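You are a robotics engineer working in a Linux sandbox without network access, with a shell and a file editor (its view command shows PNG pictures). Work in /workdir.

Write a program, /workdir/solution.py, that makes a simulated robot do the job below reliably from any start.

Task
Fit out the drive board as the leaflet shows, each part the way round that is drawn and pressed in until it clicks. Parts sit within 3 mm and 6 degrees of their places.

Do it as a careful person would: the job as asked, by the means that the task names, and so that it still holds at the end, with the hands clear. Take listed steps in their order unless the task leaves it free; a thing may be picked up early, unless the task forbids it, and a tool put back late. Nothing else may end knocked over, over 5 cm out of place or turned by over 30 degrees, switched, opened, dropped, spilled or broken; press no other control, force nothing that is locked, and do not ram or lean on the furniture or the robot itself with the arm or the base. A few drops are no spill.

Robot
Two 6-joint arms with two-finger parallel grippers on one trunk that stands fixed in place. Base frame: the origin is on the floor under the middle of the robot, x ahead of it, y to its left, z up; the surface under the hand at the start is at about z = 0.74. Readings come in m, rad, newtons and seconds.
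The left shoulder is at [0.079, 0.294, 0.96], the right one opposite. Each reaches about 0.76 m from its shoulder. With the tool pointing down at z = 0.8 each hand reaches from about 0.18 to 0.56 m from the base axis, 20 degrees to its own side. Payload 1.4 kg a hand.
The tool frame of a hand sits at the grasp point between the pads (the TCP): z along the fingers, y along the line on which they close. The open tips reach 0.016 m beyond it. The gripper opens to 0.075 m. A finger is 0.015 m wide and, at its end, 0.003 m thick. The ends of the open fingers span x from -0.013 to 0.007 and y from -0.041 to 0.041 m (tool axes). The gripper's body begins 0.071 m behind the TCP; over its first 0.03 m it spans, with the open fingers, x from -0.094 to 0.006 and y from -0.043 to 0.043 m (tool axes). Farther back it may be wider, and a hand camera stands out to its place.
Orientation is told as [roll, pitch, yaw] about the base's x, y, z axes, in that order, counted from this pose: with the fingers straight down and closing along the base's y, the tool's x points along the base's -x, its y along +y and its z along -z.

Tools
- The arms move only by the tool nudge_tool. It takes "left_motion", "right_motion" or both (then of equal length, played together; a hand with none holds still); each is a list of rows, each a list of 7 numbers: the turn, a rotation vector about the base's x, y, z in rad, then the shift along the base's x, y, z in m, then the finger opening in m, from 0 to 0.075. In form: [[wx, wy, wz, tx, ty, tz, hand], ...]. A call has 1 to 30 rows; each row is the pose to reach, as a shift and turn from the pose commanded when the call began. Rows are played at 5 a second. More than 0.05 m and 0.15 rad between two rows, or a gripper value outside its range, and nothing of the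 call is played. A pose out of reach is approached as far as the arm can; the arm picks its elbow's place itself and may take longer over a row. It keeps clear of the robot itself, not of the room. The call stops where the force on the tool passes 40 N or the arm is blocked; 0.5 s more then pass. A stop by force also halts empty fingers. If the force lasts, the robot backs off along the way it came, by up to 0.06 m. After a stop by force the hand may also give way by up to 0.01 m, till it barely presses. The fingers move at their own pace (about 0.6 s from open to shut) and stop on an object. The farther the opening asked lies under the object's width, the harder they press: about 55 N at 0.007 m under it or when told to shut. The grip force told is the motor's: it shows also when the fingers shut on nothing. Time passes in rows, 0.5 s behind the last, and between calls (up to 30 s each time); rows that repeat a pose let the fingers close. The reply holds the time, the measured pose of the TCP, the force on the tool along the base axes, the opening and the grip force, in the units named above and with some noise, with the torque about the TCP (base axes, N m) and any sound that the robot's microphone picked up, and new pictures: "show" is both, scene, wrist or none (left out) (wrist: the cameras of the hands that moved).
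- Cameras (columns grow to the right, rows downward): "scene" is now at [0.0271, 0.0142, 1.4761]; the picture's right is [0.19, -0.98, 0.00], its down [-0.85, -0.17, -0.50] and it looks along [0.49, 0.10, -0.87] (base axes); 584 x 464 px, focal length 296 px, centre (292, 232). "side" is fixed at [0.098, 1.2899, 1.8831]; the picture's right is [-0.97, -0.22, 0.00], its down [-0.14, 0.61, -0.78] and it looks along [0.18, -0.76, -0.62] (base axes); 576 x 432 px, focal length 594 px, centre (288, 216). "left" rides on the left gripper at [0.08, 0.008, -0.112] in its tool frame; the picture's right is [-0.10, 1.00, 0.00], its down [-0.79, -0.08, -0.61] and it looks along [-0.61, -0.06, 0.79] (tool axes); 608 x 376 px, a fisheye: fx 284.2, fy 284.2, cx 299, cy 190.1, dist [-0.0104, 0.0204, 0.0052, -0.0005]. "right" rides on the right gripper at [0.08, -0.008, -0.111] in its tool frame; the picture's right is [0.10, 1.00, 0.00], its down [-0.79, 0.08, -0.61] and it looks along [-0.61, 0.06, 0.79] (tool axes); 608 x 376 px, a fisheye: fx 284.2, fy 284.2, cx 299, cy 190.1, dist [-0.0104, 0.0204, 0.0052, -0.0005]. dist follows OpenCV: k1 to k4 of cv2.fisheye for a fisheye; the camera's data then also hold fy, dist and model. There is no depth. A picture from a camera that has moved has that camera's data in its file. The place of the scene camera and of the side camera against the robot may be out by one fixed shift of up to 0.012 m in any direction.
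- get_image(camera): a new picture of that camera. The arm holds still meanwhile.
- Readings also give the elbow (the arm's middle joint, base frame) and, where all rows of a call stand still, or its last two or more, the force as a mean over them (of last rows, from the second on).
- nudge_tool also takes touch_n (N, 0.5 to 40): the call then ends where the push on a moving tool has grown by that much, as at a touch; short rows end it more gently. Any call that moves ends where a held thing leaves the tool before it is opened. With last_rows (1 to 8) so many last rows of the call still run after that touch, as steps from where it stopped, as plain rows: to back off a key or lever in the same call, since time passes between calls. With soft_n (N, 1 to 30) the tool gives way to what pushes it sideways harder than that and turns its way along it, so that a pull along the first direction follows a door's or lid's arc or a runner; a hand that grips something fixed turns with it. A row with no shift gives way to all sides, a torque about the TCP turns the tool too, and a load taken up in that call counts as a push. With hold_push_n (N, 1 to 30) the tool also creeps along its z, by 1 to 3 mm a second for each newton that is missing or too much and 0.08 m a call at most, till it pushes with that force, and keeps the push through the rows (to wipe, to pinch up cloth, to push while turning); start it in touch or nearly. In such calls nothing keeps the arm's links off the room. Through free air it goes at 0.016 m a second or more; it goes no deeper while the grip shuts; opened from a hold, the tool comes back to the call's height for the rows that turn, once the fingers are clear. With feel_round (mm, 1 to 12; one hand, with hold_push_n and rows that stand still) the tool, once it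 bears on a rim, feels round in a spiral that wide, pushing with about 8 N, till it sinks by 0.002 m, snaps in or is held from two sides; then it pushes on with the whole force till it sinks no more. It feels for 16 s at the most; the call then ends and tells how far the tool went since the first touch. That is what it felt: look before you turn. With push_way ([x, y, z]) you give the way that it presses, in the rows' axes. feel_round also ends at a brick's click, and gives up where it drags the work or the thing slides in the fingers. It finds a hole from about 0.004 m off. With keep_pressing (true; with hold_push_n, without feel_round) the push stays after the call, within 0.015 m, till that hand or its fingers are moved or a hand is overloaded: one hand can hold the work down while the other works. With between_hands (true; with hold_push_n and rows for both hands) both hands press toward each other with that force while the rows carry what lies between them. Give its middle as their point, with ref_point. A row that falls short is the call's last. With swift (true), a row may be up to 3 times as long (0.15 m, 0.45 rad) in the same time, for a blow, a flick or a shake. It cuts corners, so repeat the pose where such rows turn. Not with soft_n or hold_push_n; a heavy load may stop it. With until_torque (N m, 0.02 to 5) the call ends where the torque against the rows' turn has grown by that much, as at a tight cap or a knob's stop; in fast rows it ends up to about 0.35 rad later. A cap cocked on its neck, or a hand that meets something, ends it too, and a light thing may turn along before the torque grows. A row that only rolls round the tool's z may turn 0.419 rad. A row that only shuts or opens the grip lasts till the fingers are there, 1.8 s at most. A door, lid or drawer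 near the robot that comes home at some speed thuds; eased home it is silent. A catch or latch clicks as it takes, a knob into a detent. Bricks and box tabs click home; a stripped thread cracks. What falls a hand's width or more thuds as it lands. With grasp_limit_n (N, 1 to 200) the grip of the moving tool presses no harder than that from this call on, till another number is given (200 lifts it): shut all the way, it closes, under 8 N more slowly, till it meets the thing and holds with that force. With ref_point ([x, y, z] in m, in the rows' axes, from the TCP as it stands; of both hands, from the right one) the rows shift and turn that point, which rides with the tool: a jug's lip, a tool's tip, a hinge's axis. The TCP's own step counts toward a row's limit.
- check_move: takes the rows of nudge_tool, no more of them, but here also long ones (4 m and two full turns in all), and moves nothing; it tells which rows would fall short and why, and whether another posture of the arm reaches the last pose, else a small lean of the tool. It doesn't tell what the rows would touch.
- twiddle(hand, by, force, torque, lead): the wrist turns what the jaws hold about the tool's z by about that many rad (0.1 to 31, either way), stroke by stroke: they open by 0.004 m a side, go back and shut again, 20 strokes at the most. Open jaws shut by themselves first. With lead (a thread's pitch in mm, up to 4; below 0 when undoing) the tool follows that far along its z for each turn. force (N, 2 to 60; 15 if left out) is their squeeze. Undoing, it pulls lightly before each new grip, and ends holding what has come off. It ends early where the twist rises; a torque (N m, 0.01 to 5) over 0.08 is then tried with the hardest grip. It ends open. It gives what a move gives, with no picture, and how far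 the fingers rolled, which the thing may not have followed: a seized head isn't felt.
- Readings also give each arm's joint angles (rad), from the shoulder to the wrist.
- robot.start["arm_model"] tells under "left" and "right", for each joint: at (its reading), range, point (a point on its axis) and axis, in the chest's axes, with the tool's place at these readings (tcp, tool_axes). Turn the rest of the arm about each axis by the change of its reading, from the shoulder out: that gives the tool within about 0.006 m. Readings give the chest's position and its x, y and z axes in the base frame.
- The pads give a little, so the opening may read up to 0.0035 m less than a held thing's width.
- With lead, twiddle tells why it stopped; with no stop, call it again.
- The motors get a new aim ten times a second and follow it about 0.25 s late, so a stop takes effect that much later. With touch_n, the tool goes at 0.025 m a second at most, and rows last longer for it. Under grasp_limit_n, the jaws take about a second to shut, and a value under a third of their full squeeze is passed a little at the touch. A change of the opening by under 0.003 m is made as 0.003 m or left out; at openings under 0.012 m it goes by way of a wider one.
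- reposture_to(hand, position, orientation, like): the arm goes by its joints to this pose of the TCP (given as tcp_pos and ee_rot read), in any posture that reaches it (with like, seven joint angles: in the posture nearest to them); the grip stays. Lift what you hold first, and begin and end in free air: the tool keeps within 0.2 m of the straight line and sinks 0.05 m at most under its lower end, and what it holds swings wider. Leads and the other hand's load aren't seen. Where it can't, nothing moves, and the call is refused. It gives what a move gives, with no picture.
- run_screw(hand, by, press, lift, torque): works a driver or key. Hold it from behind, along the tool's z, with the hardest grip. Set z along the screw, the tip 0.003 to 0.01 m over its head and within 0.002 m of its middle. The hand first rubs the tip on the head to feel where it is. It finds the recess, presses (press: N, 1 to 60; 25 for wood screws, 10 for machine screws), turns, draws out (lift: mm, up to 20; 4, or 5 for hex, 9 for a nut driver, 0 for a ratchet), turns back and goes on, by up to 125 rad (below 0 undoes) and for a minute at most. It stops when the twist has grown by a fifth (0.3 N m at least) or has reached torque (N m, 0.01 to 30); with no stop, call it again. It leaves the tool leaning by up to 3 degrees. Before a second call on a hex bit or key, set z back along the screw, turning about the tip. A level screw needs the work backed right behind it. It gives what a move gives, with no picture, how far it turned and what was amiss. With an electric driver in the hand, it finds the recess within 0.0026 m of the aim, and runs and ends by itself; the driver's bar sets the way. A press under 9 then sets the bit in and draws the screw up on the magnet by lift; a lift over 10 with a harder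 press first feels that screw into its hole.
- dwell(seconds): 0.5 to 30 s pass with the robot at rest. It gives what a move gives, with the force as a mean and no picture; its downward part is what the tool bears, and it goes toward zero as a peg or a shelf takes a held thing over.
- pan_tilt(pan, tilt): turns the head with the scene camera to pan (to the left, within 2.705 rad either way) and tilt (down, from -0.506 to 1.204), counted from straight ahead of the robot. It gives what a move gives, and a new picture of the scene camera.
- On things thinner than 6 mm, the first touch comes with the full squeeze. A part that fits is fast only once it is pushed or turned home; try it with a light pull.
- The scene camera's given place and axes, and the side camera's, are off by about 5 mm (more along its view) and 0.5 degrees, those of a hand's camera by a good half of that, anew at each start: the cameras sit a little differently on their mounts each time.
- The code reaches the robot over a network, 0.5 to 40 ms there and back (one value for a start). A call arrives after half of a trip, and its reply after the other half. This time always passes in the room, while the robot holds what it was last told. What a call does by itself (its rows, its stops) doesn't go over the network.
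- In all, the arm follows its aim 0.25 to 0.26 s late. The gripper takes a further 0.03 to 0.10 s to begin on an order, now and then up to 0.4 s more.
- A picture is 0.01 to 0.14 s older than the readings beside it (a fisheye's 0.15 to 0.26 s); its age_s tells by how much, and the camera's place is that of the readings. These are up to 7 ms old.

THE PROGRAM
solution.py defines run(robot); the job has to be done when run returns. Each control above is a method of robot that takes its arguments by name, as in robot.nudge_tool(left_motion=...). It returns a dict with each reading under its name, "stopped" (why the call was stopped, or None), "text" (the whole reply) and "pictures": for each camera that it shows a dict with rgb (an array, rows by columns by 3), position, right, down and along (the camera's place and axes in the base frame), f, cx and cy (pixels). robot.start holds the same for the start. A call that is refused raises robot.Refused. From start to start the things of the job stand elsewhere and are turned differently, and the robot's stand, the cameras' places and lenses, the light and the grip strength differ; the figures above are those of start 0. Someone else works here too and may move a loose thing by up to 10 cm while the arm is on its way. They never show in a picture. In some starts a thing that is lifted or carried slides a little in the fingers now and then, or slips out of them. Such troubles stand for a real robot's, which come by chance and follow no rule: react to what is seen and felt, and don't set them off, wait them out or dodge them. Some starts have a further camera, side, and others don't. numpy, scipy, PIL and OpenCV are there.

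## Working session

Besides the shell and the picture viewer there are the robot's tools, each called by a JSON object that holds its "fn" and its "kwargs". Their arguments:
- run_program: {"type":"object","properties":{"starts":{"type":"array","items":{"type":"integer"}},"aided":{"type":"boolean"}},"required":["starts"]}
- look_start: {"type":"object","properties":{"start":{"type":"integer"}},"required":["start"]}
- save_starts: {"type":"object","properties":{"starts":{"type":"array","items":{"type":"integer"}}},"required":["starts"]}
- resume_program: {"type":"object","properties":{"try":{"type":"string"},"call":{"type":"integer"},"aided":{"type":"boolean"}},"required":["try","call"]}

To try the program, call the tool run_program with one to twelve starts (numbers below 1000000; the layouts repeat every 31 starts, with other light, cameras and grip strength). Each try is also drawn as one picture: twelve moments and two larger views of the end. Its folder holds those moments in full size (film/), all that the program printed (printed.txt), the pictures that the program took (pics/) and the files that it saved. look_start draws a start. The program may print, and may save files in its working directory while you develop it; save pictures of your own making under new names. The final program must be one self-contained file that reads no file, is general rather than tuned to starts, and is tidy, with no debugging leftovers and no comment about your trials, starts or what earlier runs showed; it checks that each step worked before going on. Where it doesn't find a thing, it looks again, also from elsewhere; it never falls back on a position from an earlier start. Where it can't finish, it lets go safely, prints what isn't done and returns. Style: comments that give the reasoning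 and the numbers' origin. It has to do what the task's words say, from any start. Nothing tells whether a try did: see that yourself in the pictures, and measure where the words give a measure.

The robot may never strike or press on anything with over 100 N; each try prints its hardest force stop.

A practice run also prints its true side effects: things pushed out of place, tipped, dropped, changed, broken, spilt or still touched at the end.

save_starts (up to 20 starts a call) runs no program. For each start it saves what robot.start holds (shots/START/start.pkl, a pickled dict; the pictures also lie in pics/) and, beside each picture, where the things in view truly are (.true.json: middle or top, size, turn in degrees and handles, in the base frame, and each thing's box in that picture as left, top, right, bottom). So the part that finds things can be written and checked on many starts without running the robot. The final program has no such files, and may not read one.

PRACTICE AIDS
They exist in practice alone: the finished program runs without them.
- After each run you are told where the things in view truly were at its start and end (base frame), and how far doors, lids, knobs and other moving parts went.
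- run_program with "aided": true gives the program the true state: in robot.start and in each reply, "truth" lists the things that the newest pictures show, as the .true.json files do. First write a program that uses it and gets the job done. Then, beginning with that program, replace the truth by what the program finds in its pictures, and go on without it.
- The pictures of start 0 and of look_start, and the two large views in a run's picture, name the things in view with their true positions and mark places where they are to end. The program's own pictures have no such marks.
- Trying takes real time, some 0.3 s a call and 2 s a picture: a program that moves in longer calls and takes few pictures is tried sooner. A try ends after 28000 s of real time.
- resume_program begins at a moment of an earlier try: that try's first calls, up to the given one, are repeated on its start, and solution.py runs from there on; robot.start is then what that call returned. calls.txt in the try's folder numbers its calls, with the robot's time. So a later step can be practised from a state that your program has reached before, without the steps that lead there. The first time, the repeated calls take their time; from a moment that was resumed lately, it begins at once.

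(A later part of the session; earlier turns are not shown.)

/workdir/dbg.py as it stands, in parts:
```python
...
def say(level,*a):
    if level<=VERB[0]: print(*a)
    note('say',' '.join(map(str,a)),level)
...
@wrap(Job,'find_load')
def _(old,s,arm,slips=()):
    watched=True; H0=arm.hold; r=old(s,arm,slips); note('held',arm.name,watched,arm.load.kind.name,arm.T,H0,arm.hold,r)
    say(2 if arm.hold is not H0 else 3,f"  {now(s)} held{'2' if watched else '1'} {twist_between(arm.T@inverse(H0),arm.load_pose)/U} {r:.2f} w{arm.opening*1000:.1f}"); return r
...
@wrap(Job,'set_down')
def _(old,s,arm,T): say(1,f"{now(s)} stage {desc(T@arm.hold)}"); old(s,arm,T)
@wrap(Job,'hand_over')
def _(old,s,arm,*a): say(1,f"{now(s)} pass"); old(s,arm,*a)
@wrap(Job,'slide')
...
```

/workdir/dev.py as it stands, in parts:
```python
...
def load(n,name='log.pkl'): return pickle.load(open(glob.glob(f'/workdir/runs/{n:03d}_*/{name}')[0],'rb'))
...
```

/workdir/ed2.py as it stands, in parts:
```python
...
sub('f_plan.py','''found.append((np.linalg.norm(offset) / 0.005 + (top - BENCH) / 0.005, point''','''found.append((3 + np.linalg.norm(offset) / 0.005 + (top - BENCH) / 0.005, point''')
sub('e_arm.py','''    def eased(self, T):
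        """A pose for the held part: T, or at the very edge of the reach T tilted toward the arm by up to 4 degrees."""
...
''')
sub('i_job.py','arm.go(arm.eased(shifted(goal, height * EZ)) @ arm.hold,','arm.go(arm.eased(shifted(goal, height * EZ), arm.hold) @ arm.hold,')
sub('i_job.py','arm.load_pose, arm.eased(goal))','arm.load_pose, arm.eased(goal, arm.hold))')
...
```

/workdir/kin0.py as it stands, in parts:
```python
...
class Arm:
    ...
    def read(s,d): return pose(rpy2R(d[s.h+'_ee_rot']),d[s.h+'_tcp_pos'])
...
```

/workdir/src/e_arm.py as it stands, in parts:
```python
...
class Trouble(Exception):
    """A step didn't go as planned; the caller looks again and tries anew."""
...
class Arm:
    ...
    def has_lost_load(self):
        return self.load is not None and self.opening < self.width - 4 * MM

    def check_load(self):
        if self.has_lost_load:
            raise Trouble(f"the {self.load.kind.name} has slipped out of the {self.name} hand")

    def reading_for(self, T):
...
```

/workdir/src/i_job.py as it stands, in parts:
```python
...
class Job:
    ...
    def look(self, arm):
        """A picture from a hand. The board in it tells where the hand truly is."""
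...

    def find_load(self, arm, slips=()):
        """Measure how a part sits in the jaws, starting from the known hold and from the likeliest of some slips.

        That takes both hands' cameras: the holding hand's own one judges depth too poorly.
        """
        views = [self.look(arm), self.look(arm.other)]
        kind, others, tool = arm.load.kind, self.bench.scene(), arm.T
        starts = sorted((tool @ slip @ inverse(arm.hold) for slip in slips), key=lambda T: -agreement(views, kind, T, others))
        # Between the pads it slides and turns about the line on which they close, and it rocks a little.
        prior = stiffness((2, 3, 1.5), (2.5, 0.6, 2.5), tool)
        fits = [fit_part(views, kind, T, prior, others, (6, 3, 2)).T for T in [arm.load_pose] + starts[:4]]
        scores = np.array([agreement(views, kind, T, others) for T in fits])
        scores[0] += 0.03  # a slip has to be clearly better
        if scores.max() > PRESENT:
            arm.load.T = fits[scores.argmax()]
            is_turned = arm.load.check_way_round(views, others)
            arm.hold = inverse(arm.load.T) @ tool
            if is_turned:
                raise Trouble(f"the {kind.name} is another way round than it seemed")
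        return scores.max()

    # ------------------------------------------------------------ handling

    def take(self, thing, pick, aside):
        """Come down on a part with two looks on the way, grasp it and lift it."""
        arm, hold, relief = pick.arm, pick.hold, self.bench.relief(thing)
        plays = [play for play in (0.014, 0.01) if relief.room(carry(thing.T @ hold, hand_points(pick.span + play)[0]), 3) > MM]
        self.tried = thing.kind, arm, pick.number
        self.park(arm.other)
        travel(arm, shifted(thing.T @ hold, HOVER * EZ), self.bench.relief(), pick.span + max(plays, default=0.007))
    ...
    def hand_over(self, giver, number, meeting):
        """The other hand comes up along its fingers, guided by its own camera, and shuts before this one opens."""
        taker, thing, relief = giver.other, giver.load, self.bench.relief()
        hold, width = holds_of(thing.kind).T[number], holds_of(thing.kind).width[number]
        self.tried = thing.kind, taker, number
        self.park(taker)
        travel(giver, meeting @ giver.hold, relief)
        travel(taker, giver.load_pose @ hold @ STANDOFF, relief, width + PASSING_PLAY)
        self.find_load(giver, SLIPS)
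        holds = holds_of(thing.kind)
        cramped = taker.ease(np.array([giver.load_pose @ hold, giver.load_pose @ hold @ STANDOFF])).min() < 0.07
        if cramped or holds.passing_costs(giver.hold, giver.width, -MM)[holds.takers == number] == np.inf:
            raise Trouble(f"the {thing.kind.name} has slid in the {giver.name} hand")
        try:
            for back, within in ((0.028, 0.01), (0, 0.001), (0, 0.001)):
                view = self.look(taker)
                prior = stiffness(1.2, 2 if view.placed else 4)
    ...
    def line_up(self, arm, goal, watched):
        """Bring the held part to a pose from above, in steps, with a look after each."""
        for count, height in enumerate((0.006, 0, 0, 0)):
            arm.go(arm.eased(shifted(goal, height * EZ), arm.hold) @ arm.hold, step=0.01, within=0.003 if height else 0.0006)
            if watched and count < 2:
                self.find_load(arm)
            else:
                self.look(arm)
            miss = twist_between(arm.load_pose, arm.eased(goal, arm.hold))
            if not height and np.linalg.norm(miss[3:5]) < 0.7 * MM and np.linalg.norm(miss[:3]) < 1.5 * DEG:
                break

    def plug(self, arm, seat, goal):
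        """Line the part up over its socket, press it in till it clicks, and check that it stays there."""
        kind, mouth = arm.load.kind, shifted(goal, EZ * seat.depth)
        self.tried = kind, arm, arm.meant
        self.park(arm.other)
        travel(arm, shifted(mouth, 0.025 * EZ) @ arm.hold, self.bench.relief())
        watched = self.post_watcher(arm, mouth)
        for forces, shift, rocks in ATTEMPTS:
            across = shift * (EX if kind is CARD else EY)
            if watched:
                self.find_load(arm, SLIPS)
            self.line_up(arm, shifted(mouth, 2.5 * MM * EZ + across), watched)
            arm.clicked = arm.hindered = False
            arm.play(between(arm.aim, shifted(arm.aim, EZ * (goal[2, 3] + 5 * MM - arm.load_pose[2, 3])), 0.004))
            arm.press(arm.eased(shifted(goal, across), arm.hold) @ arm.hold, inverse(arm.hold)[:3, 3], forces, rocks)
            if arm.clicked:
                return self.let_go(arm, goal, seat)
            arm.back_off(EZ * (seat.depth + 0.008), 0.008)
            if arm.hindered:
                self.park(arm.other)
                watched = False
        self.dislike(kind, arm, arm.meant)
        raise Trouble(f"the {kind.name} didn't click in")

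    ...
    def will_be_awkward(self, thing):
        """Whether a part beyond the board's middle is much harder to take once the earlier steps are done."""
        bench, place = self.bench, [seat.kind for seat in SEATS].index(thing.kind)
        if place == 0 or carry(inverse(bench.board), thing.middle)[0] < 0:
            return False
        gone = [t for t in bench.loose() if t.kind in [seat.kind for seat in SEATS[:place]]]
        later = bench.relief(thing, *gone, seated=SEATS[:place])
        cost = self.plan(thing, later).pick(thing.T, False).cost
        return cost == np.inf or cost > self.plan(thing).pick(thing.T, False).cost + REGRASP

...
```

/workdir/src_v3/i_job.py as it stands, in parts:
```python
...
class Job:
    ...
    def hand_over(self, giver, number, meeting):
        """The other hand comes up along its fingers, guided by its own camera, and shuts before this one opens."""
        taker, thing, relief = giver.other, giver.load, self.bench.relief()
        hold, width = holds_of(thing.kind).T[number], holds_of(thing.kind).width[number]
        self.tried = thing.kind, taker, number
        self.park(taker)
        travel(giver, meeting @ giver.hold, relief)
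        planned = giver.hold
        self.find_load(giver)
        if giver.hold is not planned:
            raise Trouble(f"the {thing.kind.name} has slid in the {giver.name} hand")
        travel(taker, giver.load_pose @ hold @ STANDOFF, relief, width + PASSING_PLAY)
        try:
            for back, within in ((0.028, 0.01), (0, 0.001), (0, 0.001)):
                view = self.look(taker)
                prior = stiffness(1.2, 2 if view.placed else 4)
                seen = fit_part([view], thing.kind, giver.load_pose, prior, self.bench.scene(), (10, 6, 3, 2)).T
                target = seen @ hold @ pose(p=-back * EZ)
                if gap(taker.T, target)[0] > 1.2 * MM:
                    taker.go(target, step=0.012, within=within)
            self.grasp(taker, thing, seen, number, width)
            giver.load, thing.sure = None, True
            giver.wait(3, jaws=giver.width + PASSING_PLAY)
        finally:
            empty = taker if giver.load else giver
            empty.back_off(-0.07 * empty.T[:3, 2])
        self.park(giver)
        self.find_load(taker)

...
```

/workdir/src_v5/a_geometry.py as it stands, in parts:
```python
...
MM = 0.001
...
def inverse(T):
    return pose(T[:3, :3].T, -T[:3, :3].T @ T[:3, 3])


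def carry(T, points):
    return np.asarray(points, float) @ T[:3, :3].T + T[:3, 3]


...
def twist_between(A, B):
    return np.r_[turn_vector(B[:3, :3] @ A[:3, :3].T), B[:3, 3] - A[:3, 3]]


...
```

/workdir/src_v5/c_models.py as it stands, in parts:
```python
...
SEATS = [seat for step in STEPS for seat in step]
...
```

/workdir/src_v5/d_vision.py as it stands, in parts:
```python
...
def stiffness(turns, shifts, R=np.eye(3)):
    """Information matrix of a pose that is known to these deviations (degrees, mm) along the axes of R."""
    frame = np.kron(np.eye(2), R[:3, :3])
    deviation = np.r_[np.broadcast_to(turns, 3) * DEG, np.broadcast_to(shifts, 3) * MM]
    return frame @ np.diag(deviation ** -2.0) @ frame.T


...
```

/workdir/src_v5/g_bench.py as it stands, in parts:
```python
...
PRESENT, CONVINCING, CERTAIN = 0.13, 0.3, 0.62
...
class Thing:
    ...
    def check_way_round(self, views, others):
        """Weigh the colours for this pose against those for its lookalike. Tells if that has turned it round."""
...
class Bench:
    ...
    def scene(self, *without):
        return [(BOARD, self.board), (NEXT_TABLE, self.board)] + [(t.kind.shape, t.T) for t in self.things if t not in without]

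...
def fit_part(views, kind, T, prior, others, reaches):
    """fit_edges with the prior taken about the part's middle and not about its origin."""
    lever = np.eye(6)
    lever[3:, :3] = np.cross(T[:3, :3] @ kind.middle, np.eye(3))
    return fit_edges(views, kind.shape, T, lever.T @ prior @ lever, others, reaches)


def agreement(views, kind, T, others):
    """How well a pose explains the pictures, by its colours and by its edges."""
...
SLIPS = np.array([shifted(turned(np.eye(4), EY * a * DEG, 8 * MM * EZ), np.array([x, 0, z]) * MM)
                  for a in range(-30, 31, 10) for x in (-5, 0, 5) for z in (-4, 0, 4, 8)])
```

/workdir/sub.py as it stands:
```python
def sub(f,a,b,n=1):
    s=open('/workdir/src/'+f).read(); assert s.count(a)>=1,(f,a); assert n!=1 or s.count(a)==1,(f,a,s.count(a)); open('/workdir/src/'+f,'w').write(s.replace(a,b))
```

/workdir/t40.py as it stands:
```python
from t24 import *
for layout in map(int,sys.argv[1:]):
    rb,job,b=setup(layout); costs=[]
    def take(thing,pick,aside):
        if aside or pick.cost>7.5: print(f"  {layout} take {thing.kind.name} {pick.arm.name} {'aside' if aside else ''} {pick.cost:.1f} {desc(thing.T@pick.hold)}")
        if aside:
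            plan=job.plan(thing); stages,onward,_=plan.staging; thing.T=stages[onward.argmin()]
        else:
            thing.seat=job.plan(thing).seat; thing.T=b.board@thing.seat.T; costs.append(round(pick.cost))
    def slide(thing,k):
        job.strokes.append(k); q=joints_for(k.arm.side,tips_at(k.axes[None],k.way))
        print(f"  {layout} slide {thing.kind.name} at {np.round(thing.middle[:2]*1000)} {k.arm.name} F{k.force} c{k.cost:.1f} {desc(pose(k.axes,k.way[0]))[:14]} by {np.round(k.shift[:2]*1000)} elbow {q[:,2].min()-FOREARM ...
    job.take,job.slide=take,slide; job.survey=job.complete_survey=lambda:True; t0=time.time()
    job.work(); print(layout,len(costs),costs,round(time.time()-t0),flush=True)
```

```bash
cd /workdir && cat > ed3.py <<'E'
from sub import sub
s=open('src/i_job.py').read()
i,j=s.index('    def find_load('),s.index('    # ------------------------------------------------------------ handling')
s=s[:i]+'''    def find_load(self, arm, earlier=0):
        """Measure how a part sits in the jaws, and tell how well that agrees with the pictures.

        That takes both hands' cameras: the holding hand's own one judges depth too poorly. If the earlier agreement is
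        given, the hold is only refined, unless the pictures now agree so much worse that the part may have slipped.
        """
        views = [self.look(arm), self.look(arm.other)]
        kind, others, tool = arm.load.kind, self.bench.scene(), arm.T
        # Between the pads it slides and turns about the line on which they close, and it rocks a little.
        prior = stiffness((2, 3, 1.5), (2.5, 0.6, 2.5), tool)
        fits = [fit_part(views, kind, arm.load_pose, prior * (6 if earlier else 1), others, (6, 3, 2)).T]
        scores = [agreement(views, kind, fits[0], others)]
        if not earlier or scores[0] < 0.85 * earlier:
            slipped = sorted(tool @ SLIPS @ inverse(arm.hold), key=lambda T: -agreement(views, kind, T, others))
            fits += [fit_part(views, kind, T, prior, others, (6, 3, 2)).T for T in slipped[:4]]
            scores += [agreement(views, kind, T, others) - 0.03 for T in fits[1:]]  # a slip has to be clearly better
        if max(scores) > PRESENT:
            arm.load.T = fits[np.argmax(scores)]
            is_turned = arm.load.check_way_round(views, others)
            arm.hold = inverse(arm.load.T) @ tool
            if is_turned:
                raise Trouble(f"the {kind.name} is another way round than it seemed")
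        return max(scores)

'''+s[j:]
open('src/i_job.py','w').write(s)
sub('i_job.py','self.find_load(giver, SLIPS)','self.find_load(giver)')
sub('i_job.py','''        """Bring the held part to a pose from above, in steps, with a look after each."""
''','''        """Bring the held part to a pose from above, in steps, with a look after each."""
        score = self.find_load(arm) if watched else 0
''')
sub('i_job.py','''                self.find_load(arm)
            else:''','''                score = self.find_load(arm, score)
            else:''')
sub('i_job.py','''            if watched:
                self.find_load(arm, SLIPS)
            self.line_up''','''            self.line_up''')
sub('e_arm.py','''        return self.load is not None and self.opening < self.width - 4 * MM

    def check_load(self):
        if self.has_lost_load:
            raise Trouble(f"the {self.load.kind.name} has slipped out of the {self.name} hand")
''','''        return self.load is not None and self.opening < 4 * MM

    def check_load(self):
        """Jaws that have closed further but not shut hold the part in some other way, only good for setting it down."""
        if self.has_lost_load:
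            raise Trouble(f"the {self.load.kind.name} has slipped out of the {self.name} hand")
        if self.load is not None and self.opening < self.width - 4 * MM:
            meant, self.meant, self.width = self.meant, None, round(self.opening + MM, 3)
            if meant is not None:
                raise Trouble(f"the {self.load.kind.name} has turned in the {self.name} hand")
''')
sub('i_job.py','''        """Whether a part beyond the board's middle is much harder to take once the earlier steps are done."""
        bench, place = self.bench, [seat.kind for seat in SEATS].index(thing.kind)
        if place == 0 or carry(inverse(bench.board), thing.middle)[0] < 0:
            return False
''','''        """Whether a part near or behind the board is much harder to take once the earlier steps are done."""
        bench, place = self.bench, [seat.kind for seat in SEATS].index(thing.kind)
        x, y, _ = carry(inverse(bench.board), thing.middle)
        if place == 0 or x < (0 if abs(y) > 0.18 else -0.12):
            return False
''')
s=open('dbg.py').read()
s=s.replace("def _(old,s,arm,slips=()):\n    watched=True; H0=arm.hold; r=old(s,arm,slips)","def _(old,s,arm,earlier=0):\n    watched=True; H0=arm.hold; r=old(s,arm,earlier)")
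s=s.replace("""def _(old,s,arm,T):
    say(2,f"  let go at {twist_between(T,arm.load_pose)/U}")
    return old(s,arm,T)""","""def _(old,s,arm,T,*a):
    say(2,f"  let go at {twist_between(T,arm.load_pose)/U}")
    return old(s,arm,T,*a)""")
open('dbg.py','w').write(s)
E
python3 ed3.py; grep -n "meant" src/*.py | cut -c1-160; cat build.sh; cat rec.py; cat fk.sh; (timeout 560 python3 t40.py 0 1 2 4 6 11 > /tmp/a.txt 2>&1 &  timeout 560 python3 t40.py 22 25 27 12 14 15 > /tmp/b.txt 2>&1; wait; cat /tmp/a.txt /tmp/b.txt | grep -v "fake lacks" | cut -c1-170 | uniq)
```

```text
src/e_arm.py:158:        self.load = self.hold = self.width = self.meant = None
src/e_arm.py:186:            meant, self.meant, self.width = self.meant, None, round(self.opening + MM, 3)
src/e_arm.py:187:            if meant is not None:
src/f_plan.py:301:        costs = self.seat_costs(arm, arm.hold[None], arm.width)[:, 0] + self.holds.seating[arm.meant]
src/f_plan.py:302:        return costs.min() + self.dislike[self.arms.index(arm), arm.meant], self.goals[costs.argmin()]
src/i_job.py:162:            arm.meant = None
src/i_job.py:177:            raise Trouble(f"the {arm.name} hand didn't get the {thing.kind.name} as meant")
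src/i_job.py:181:        arm.load, arm.width, arm.meant = thing, width if square else round(arm.opening + MM, 3), number
src/i_job.py:265:        self.tried = kind, arm, arm.meant
src/i_job.py:281:        self.dislike(kind, arm, arm.meant)
src/i_job.py:316:        if arm.meant is not None:
src/i_job.py:447:            holder.meant = None
#!/bin/sh
cd /workdir; cat src/*.py "$@" > solution.py; python3 -m py_compile solution.py
import pickle,time
LOG=[]; STREAM=open('log.pkl','wb'); TIME_CAP=[1700]
class Cut(BaseException): pass
def keep(e):
    pickle.dump(e,STREAM); STREAM.flush()
    LOG.append(e if e[0]=='note' else (e[0],None,{k:v for k,v in e[2].items() if k not in('pictures','truth')}))
def note(*a): keep(('note',a))
class Recorder:
    def __init__(s,r): s.r=r; s.Refused=r.Refused; s.start=r.start; keep(('start',{},r.start))
    def __getattr__(s,n):
        f=getattr(s.r,n)
        def g(**k):
            d=f(**k); d['cpu']=time.process_time(); keep((n,k,d))
            if d['time_s']>TIME_CAP[0]: raise Cut()
            return d
        return g
def dump(): STREAM.close()
#!/bin/sh
# fk.sh "layout opts" "layout opts"
cd /workdir; cat src/*.py rec.py dbg.py | sed 's/^VERB=\[0\]/VERB=[1]/' > /tmp/fakesol.py
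i=0; for a in "$@"; do i=$((i+1)); echo "$a"; done | xargs -P2 -I{} sh -c 'timeout 1500 python3 -u fake.py {} > "/tmp/f_$(echo {} | tr -d " =.").txt" 2>&1'
for a in "$@"; do echo "== $a"; grep -E "FAKE|Trying|Giving|Not done|Error|slide|seek|no click|watcher False|aside|stage|File" "/tmp/f_$(echo $a | tr -d " =.").txt" | cut -c1-150 | head -${N:-22}; done
  0 take yellow fuse left  7.6 lean 36 az 7 close [-0.1  1.   0. ] at [625. 290. 759.]
  0 take loop jumper left  10.0 lean 42 az -70 close [0.9 0.3 0. ] at [616. 241. 758.]
0 13 [4, 1, 1, 1, 1, 2, 3, 4, 5, 8, 3, 3, 10] 43
  1 take purple driver left  8.7 lean 54 az -34 close [0.6 0.8 0. ] at [729. 217. 771.]
  1 take loop jumper left  7.5 lean 6 az -113 close [-0.9  0.4  0. ] at [445. 156. 759.]
1 13 [4, 1, 3, 4, 2, 2, 9, 4, 4, 3, 3, 7, 8] 28
  2 slide yellow fuse at [622. 182.] left F1 c2.4 lean 30 az -1  by [ 0. 32.] elbow 0.69 after 0
  2 slide yellow fuse at [622. 214.] left F1 c2.4 lean 30 az 2 c by [ -0. -32.] elbow 0.82 after 0
  2 slide yellow fuse at [622. 182.] left F1 c3.6 lean 20 az -31 by [ 0. 32.] elbow 0.54 after 0
  2 slide yellow fuse at [622. 214.] left F1 c3.5 lean 20 az -48 by [ -0. -32.] elbow 0.60 after 0
  2 slide yellow fuse at [622. 182.] left F1 c4.7 lean 20 az -1  by [ 0. 32.] elbow 0.66 after 0
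  2 slide yellow fuse at [622. 214.] left F1 c4.5 lean 20 az 22  by [ -0. -32.] elbow 0.58 after 0
  2 slide yellow fuse at [622. 182.] left F1 c6.0 lean 38 az -61 by [ 0. 32.] elbow 0.65 after 0
  2 slide yellow fuse at [622. 214.] left F1 c5.7 lean 20 az -18 by [ -0. -32.] elbow 0.84 after 0
  2 slide yellow fuse at [622. 182.] left F1 c7.6 lean 38 az -61 by [ 0. 32.] elbow 0.98 after 0
  2 slide yellow fuse at [622. 214.] left F1 c6.7 lean 20 az -8  by [ -0. -32.] elbow 0.57 after 0
  2 slide yellow fuse at [622. 182.] left F5 c8.3 lean 30 az -1  by [ 0. 32.] elbow 0.78 after 0
  2 slide yellow fuse at [622. 214.] left F1 c7.8 lean 38 az -58 by [ -0. -32.] elbow 0.71 after 0
  2 slide yellow fuse at [622. 182.] left F1 c8.7 lean 30 az -1  by [ 0. 32.] elbow 0.88 after 0
  2 slide yellow fuse at [622. 214.] left F5 c8.0 lean 44 az -38 by [ 0. 32.] elbow 1.02 after 0
  2 take yellow fuse left aside 7.3 lean 38 az 48 close [-0.7  0.7  0. ] at [621. 245. 759.]
  2 slide relay at [619.  45.] left F1 c4.3 lean 38 az -34 by [ 6. 23.] elbow 0.73 after 0
  2 take relay left aside 9.8 lean 42 az 4 close [-0.1  1.   0. ] at [619.  68. 763.]
2 13 [3, 1, 1, 1, 1, 1, 1, 7, 3, 3, 0, 3, 6] 431
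  4 take loop jumper left  10.6 lean 48 az -80 close [1.  0.2 0. ] at [587.  81. 758.]
4 13 [1, 1, 1, 2, 1, 0, 1, 3, 4, 3, 3, 3, 11] 10
6 13 [3, 1, 1, 2, 1, 3, 4, 3, 4, 4, 3, 3, 4] 6
  22 slide yellow fuse at [ 678. -109.] right F1 c9.2 lean 44 az 38  by [ 12. -46.] elbow 0.48 after 0
  22 take yellow fuse right  9.9 lean 50 az 44 close [-0.7  0.7  0. ] at [ 690. -156.  758.]
  22 take relay right  10.3 lean 54 az 21 close [-0.4  0.9  0. ] at [ 740. -258.  768.]
22 13 [4, 1, 1, 4, 2, 3, 4, 4, 4, 10, 3, 10, 4] 77
  25 slide loop jumper at [683. -17.] right F1 c16.5 lean 48 az 44  by [ 0. 64.] elbow 0.44 after 0
  25 take loop jumper left  11.8 lean 48 az -30 close [ 0.5  0.9 -0. ] at [682.  48. 761.]
25 13 [3, 1, 1, 5, 1, 2, 4, 3, 3, 3, 3, 4, 12] 34
  27 slide blue fuse at [683. -69.] right F1 c12.2 lean 38 az 11  by [ -0. -64.] elbow 0.33 after 0
  27 slide blue fuse at [ 683. -133.] right F1 c20.1 lean 30 az 25  by [ 17. -62.] elbow 0.34 after 0
  27 take blue fuse right  8.9 lean 48 az 31 close [-0.5  0.9  0. ] at [ 694. -198.  760.]
27 13 [3, 1, 5, 4, 2, 1, 4, 9, 3, 3, 3, 4, 3] 34
12 13 [3, 1, 2, 4, 1, 1, 2, 4, 7, 4, 3, 3, 3] 17
  14 take relay right  7.5 lean 30 az -18 close [ 0.3  1.  -0. ] at [ 564. -100.  763.]
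14 13 [2, 0, 1, 4, 1, 0, 1, 3, 3, 4, 3, 8, 3] 20
  15 slide yellow fuse at [618. -62.] right F1 c2.7 lean 44 az 53  by [ 6. 23.] elbow 0.77 after 0
  15 slide yellow fuse at [624. -39.] right F1 c6.8 lean 44 az 45  by [ -0. -32.] elbow 0.70 after 0
  15 take blue fuse left  9.0 lean 26 az -81 close [1.  0.2 0. ] at [584. 217. 760.]
15 13 [4, 1, 1, 1, 1, 1, 2, 9, 5, 7, 3, 3, 4] 51
```

```bash
cd /workdir && ls && wc -l src/*.py && cat build.sh && cat sub.py
```

```text
__pycache__
board.pkl
board2.pkl
build.sh
dbg.py
dev.py
ed1.py
ed2.py
ed3.py
ep
ex1.py
ex2.py
ex3.py
ex4.py
ex5.py
ex6.py
ex7.py
ex8.py
ex9.py
fake.py
fitboard.py
fitfing.py
fitparts.py
fk.sh
kin0.py
lg.py
log.pkl
mont.py
pics
rec.py
runs
sfm.pkl
sfm.py
shots
solution.py
src
src_v1
src_v2
src_v3
src_v4
src_v5
start0
sub.py
sweep.py
t.py
t1.py
t10.py
t11.py
t12.py
t13.py
t14.py
t15.py
t16.py
t17.py
t18.py
t19.py
t2.py
t20.py
t21.py
t22.py
t23.py
t24.py
t25.py
t26.py
t27.py
t28.py
t29.py
t3.py
t30.py
t31.py
t32.py
t33.py
t34.py
t35.py
t36.py
t37.py
t38.py
t39.py
t4.py
t40.py
t41.py
t42.py
t43.py
t44.py
t45.py
t46.py
t47.py
t48.py
t49.py
t5.py
t50.py
t51.py
t52.py
t53.py
t54.py
t55.py
t56.py
t57.py
t58.py
t59.py
t6.py
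t60.py
t61.py
t62.py
t63.py
t7.py
t8.py
t9.py
truths.py
v
    89 src/a_geometry.py
    99 src/b_shapes.py
   157 src/c_models.py
   260 src/d_vision.py
   291 src/e_arm.py
   479 src/f_plan.py
   319 src/g_bench.py
   135 src/h_travel.py
   461 src/i_job.py
    11 src/j_run.py
  2301 total
#!/bin/sh
cd /workdir; cat src/*.py "$@" > solution.py; python3 -m py_compile solution.py
def sub(f,a,b,n=1):
    s=open('/workdir/src/'+f).read(); assert s.count(a)>=1,(f,a); assert n!=1 or s.count(a)==1,(f,a,s.count(a)); open('/workdir/src/'+f,'w').write(s.replace(a,b))
```

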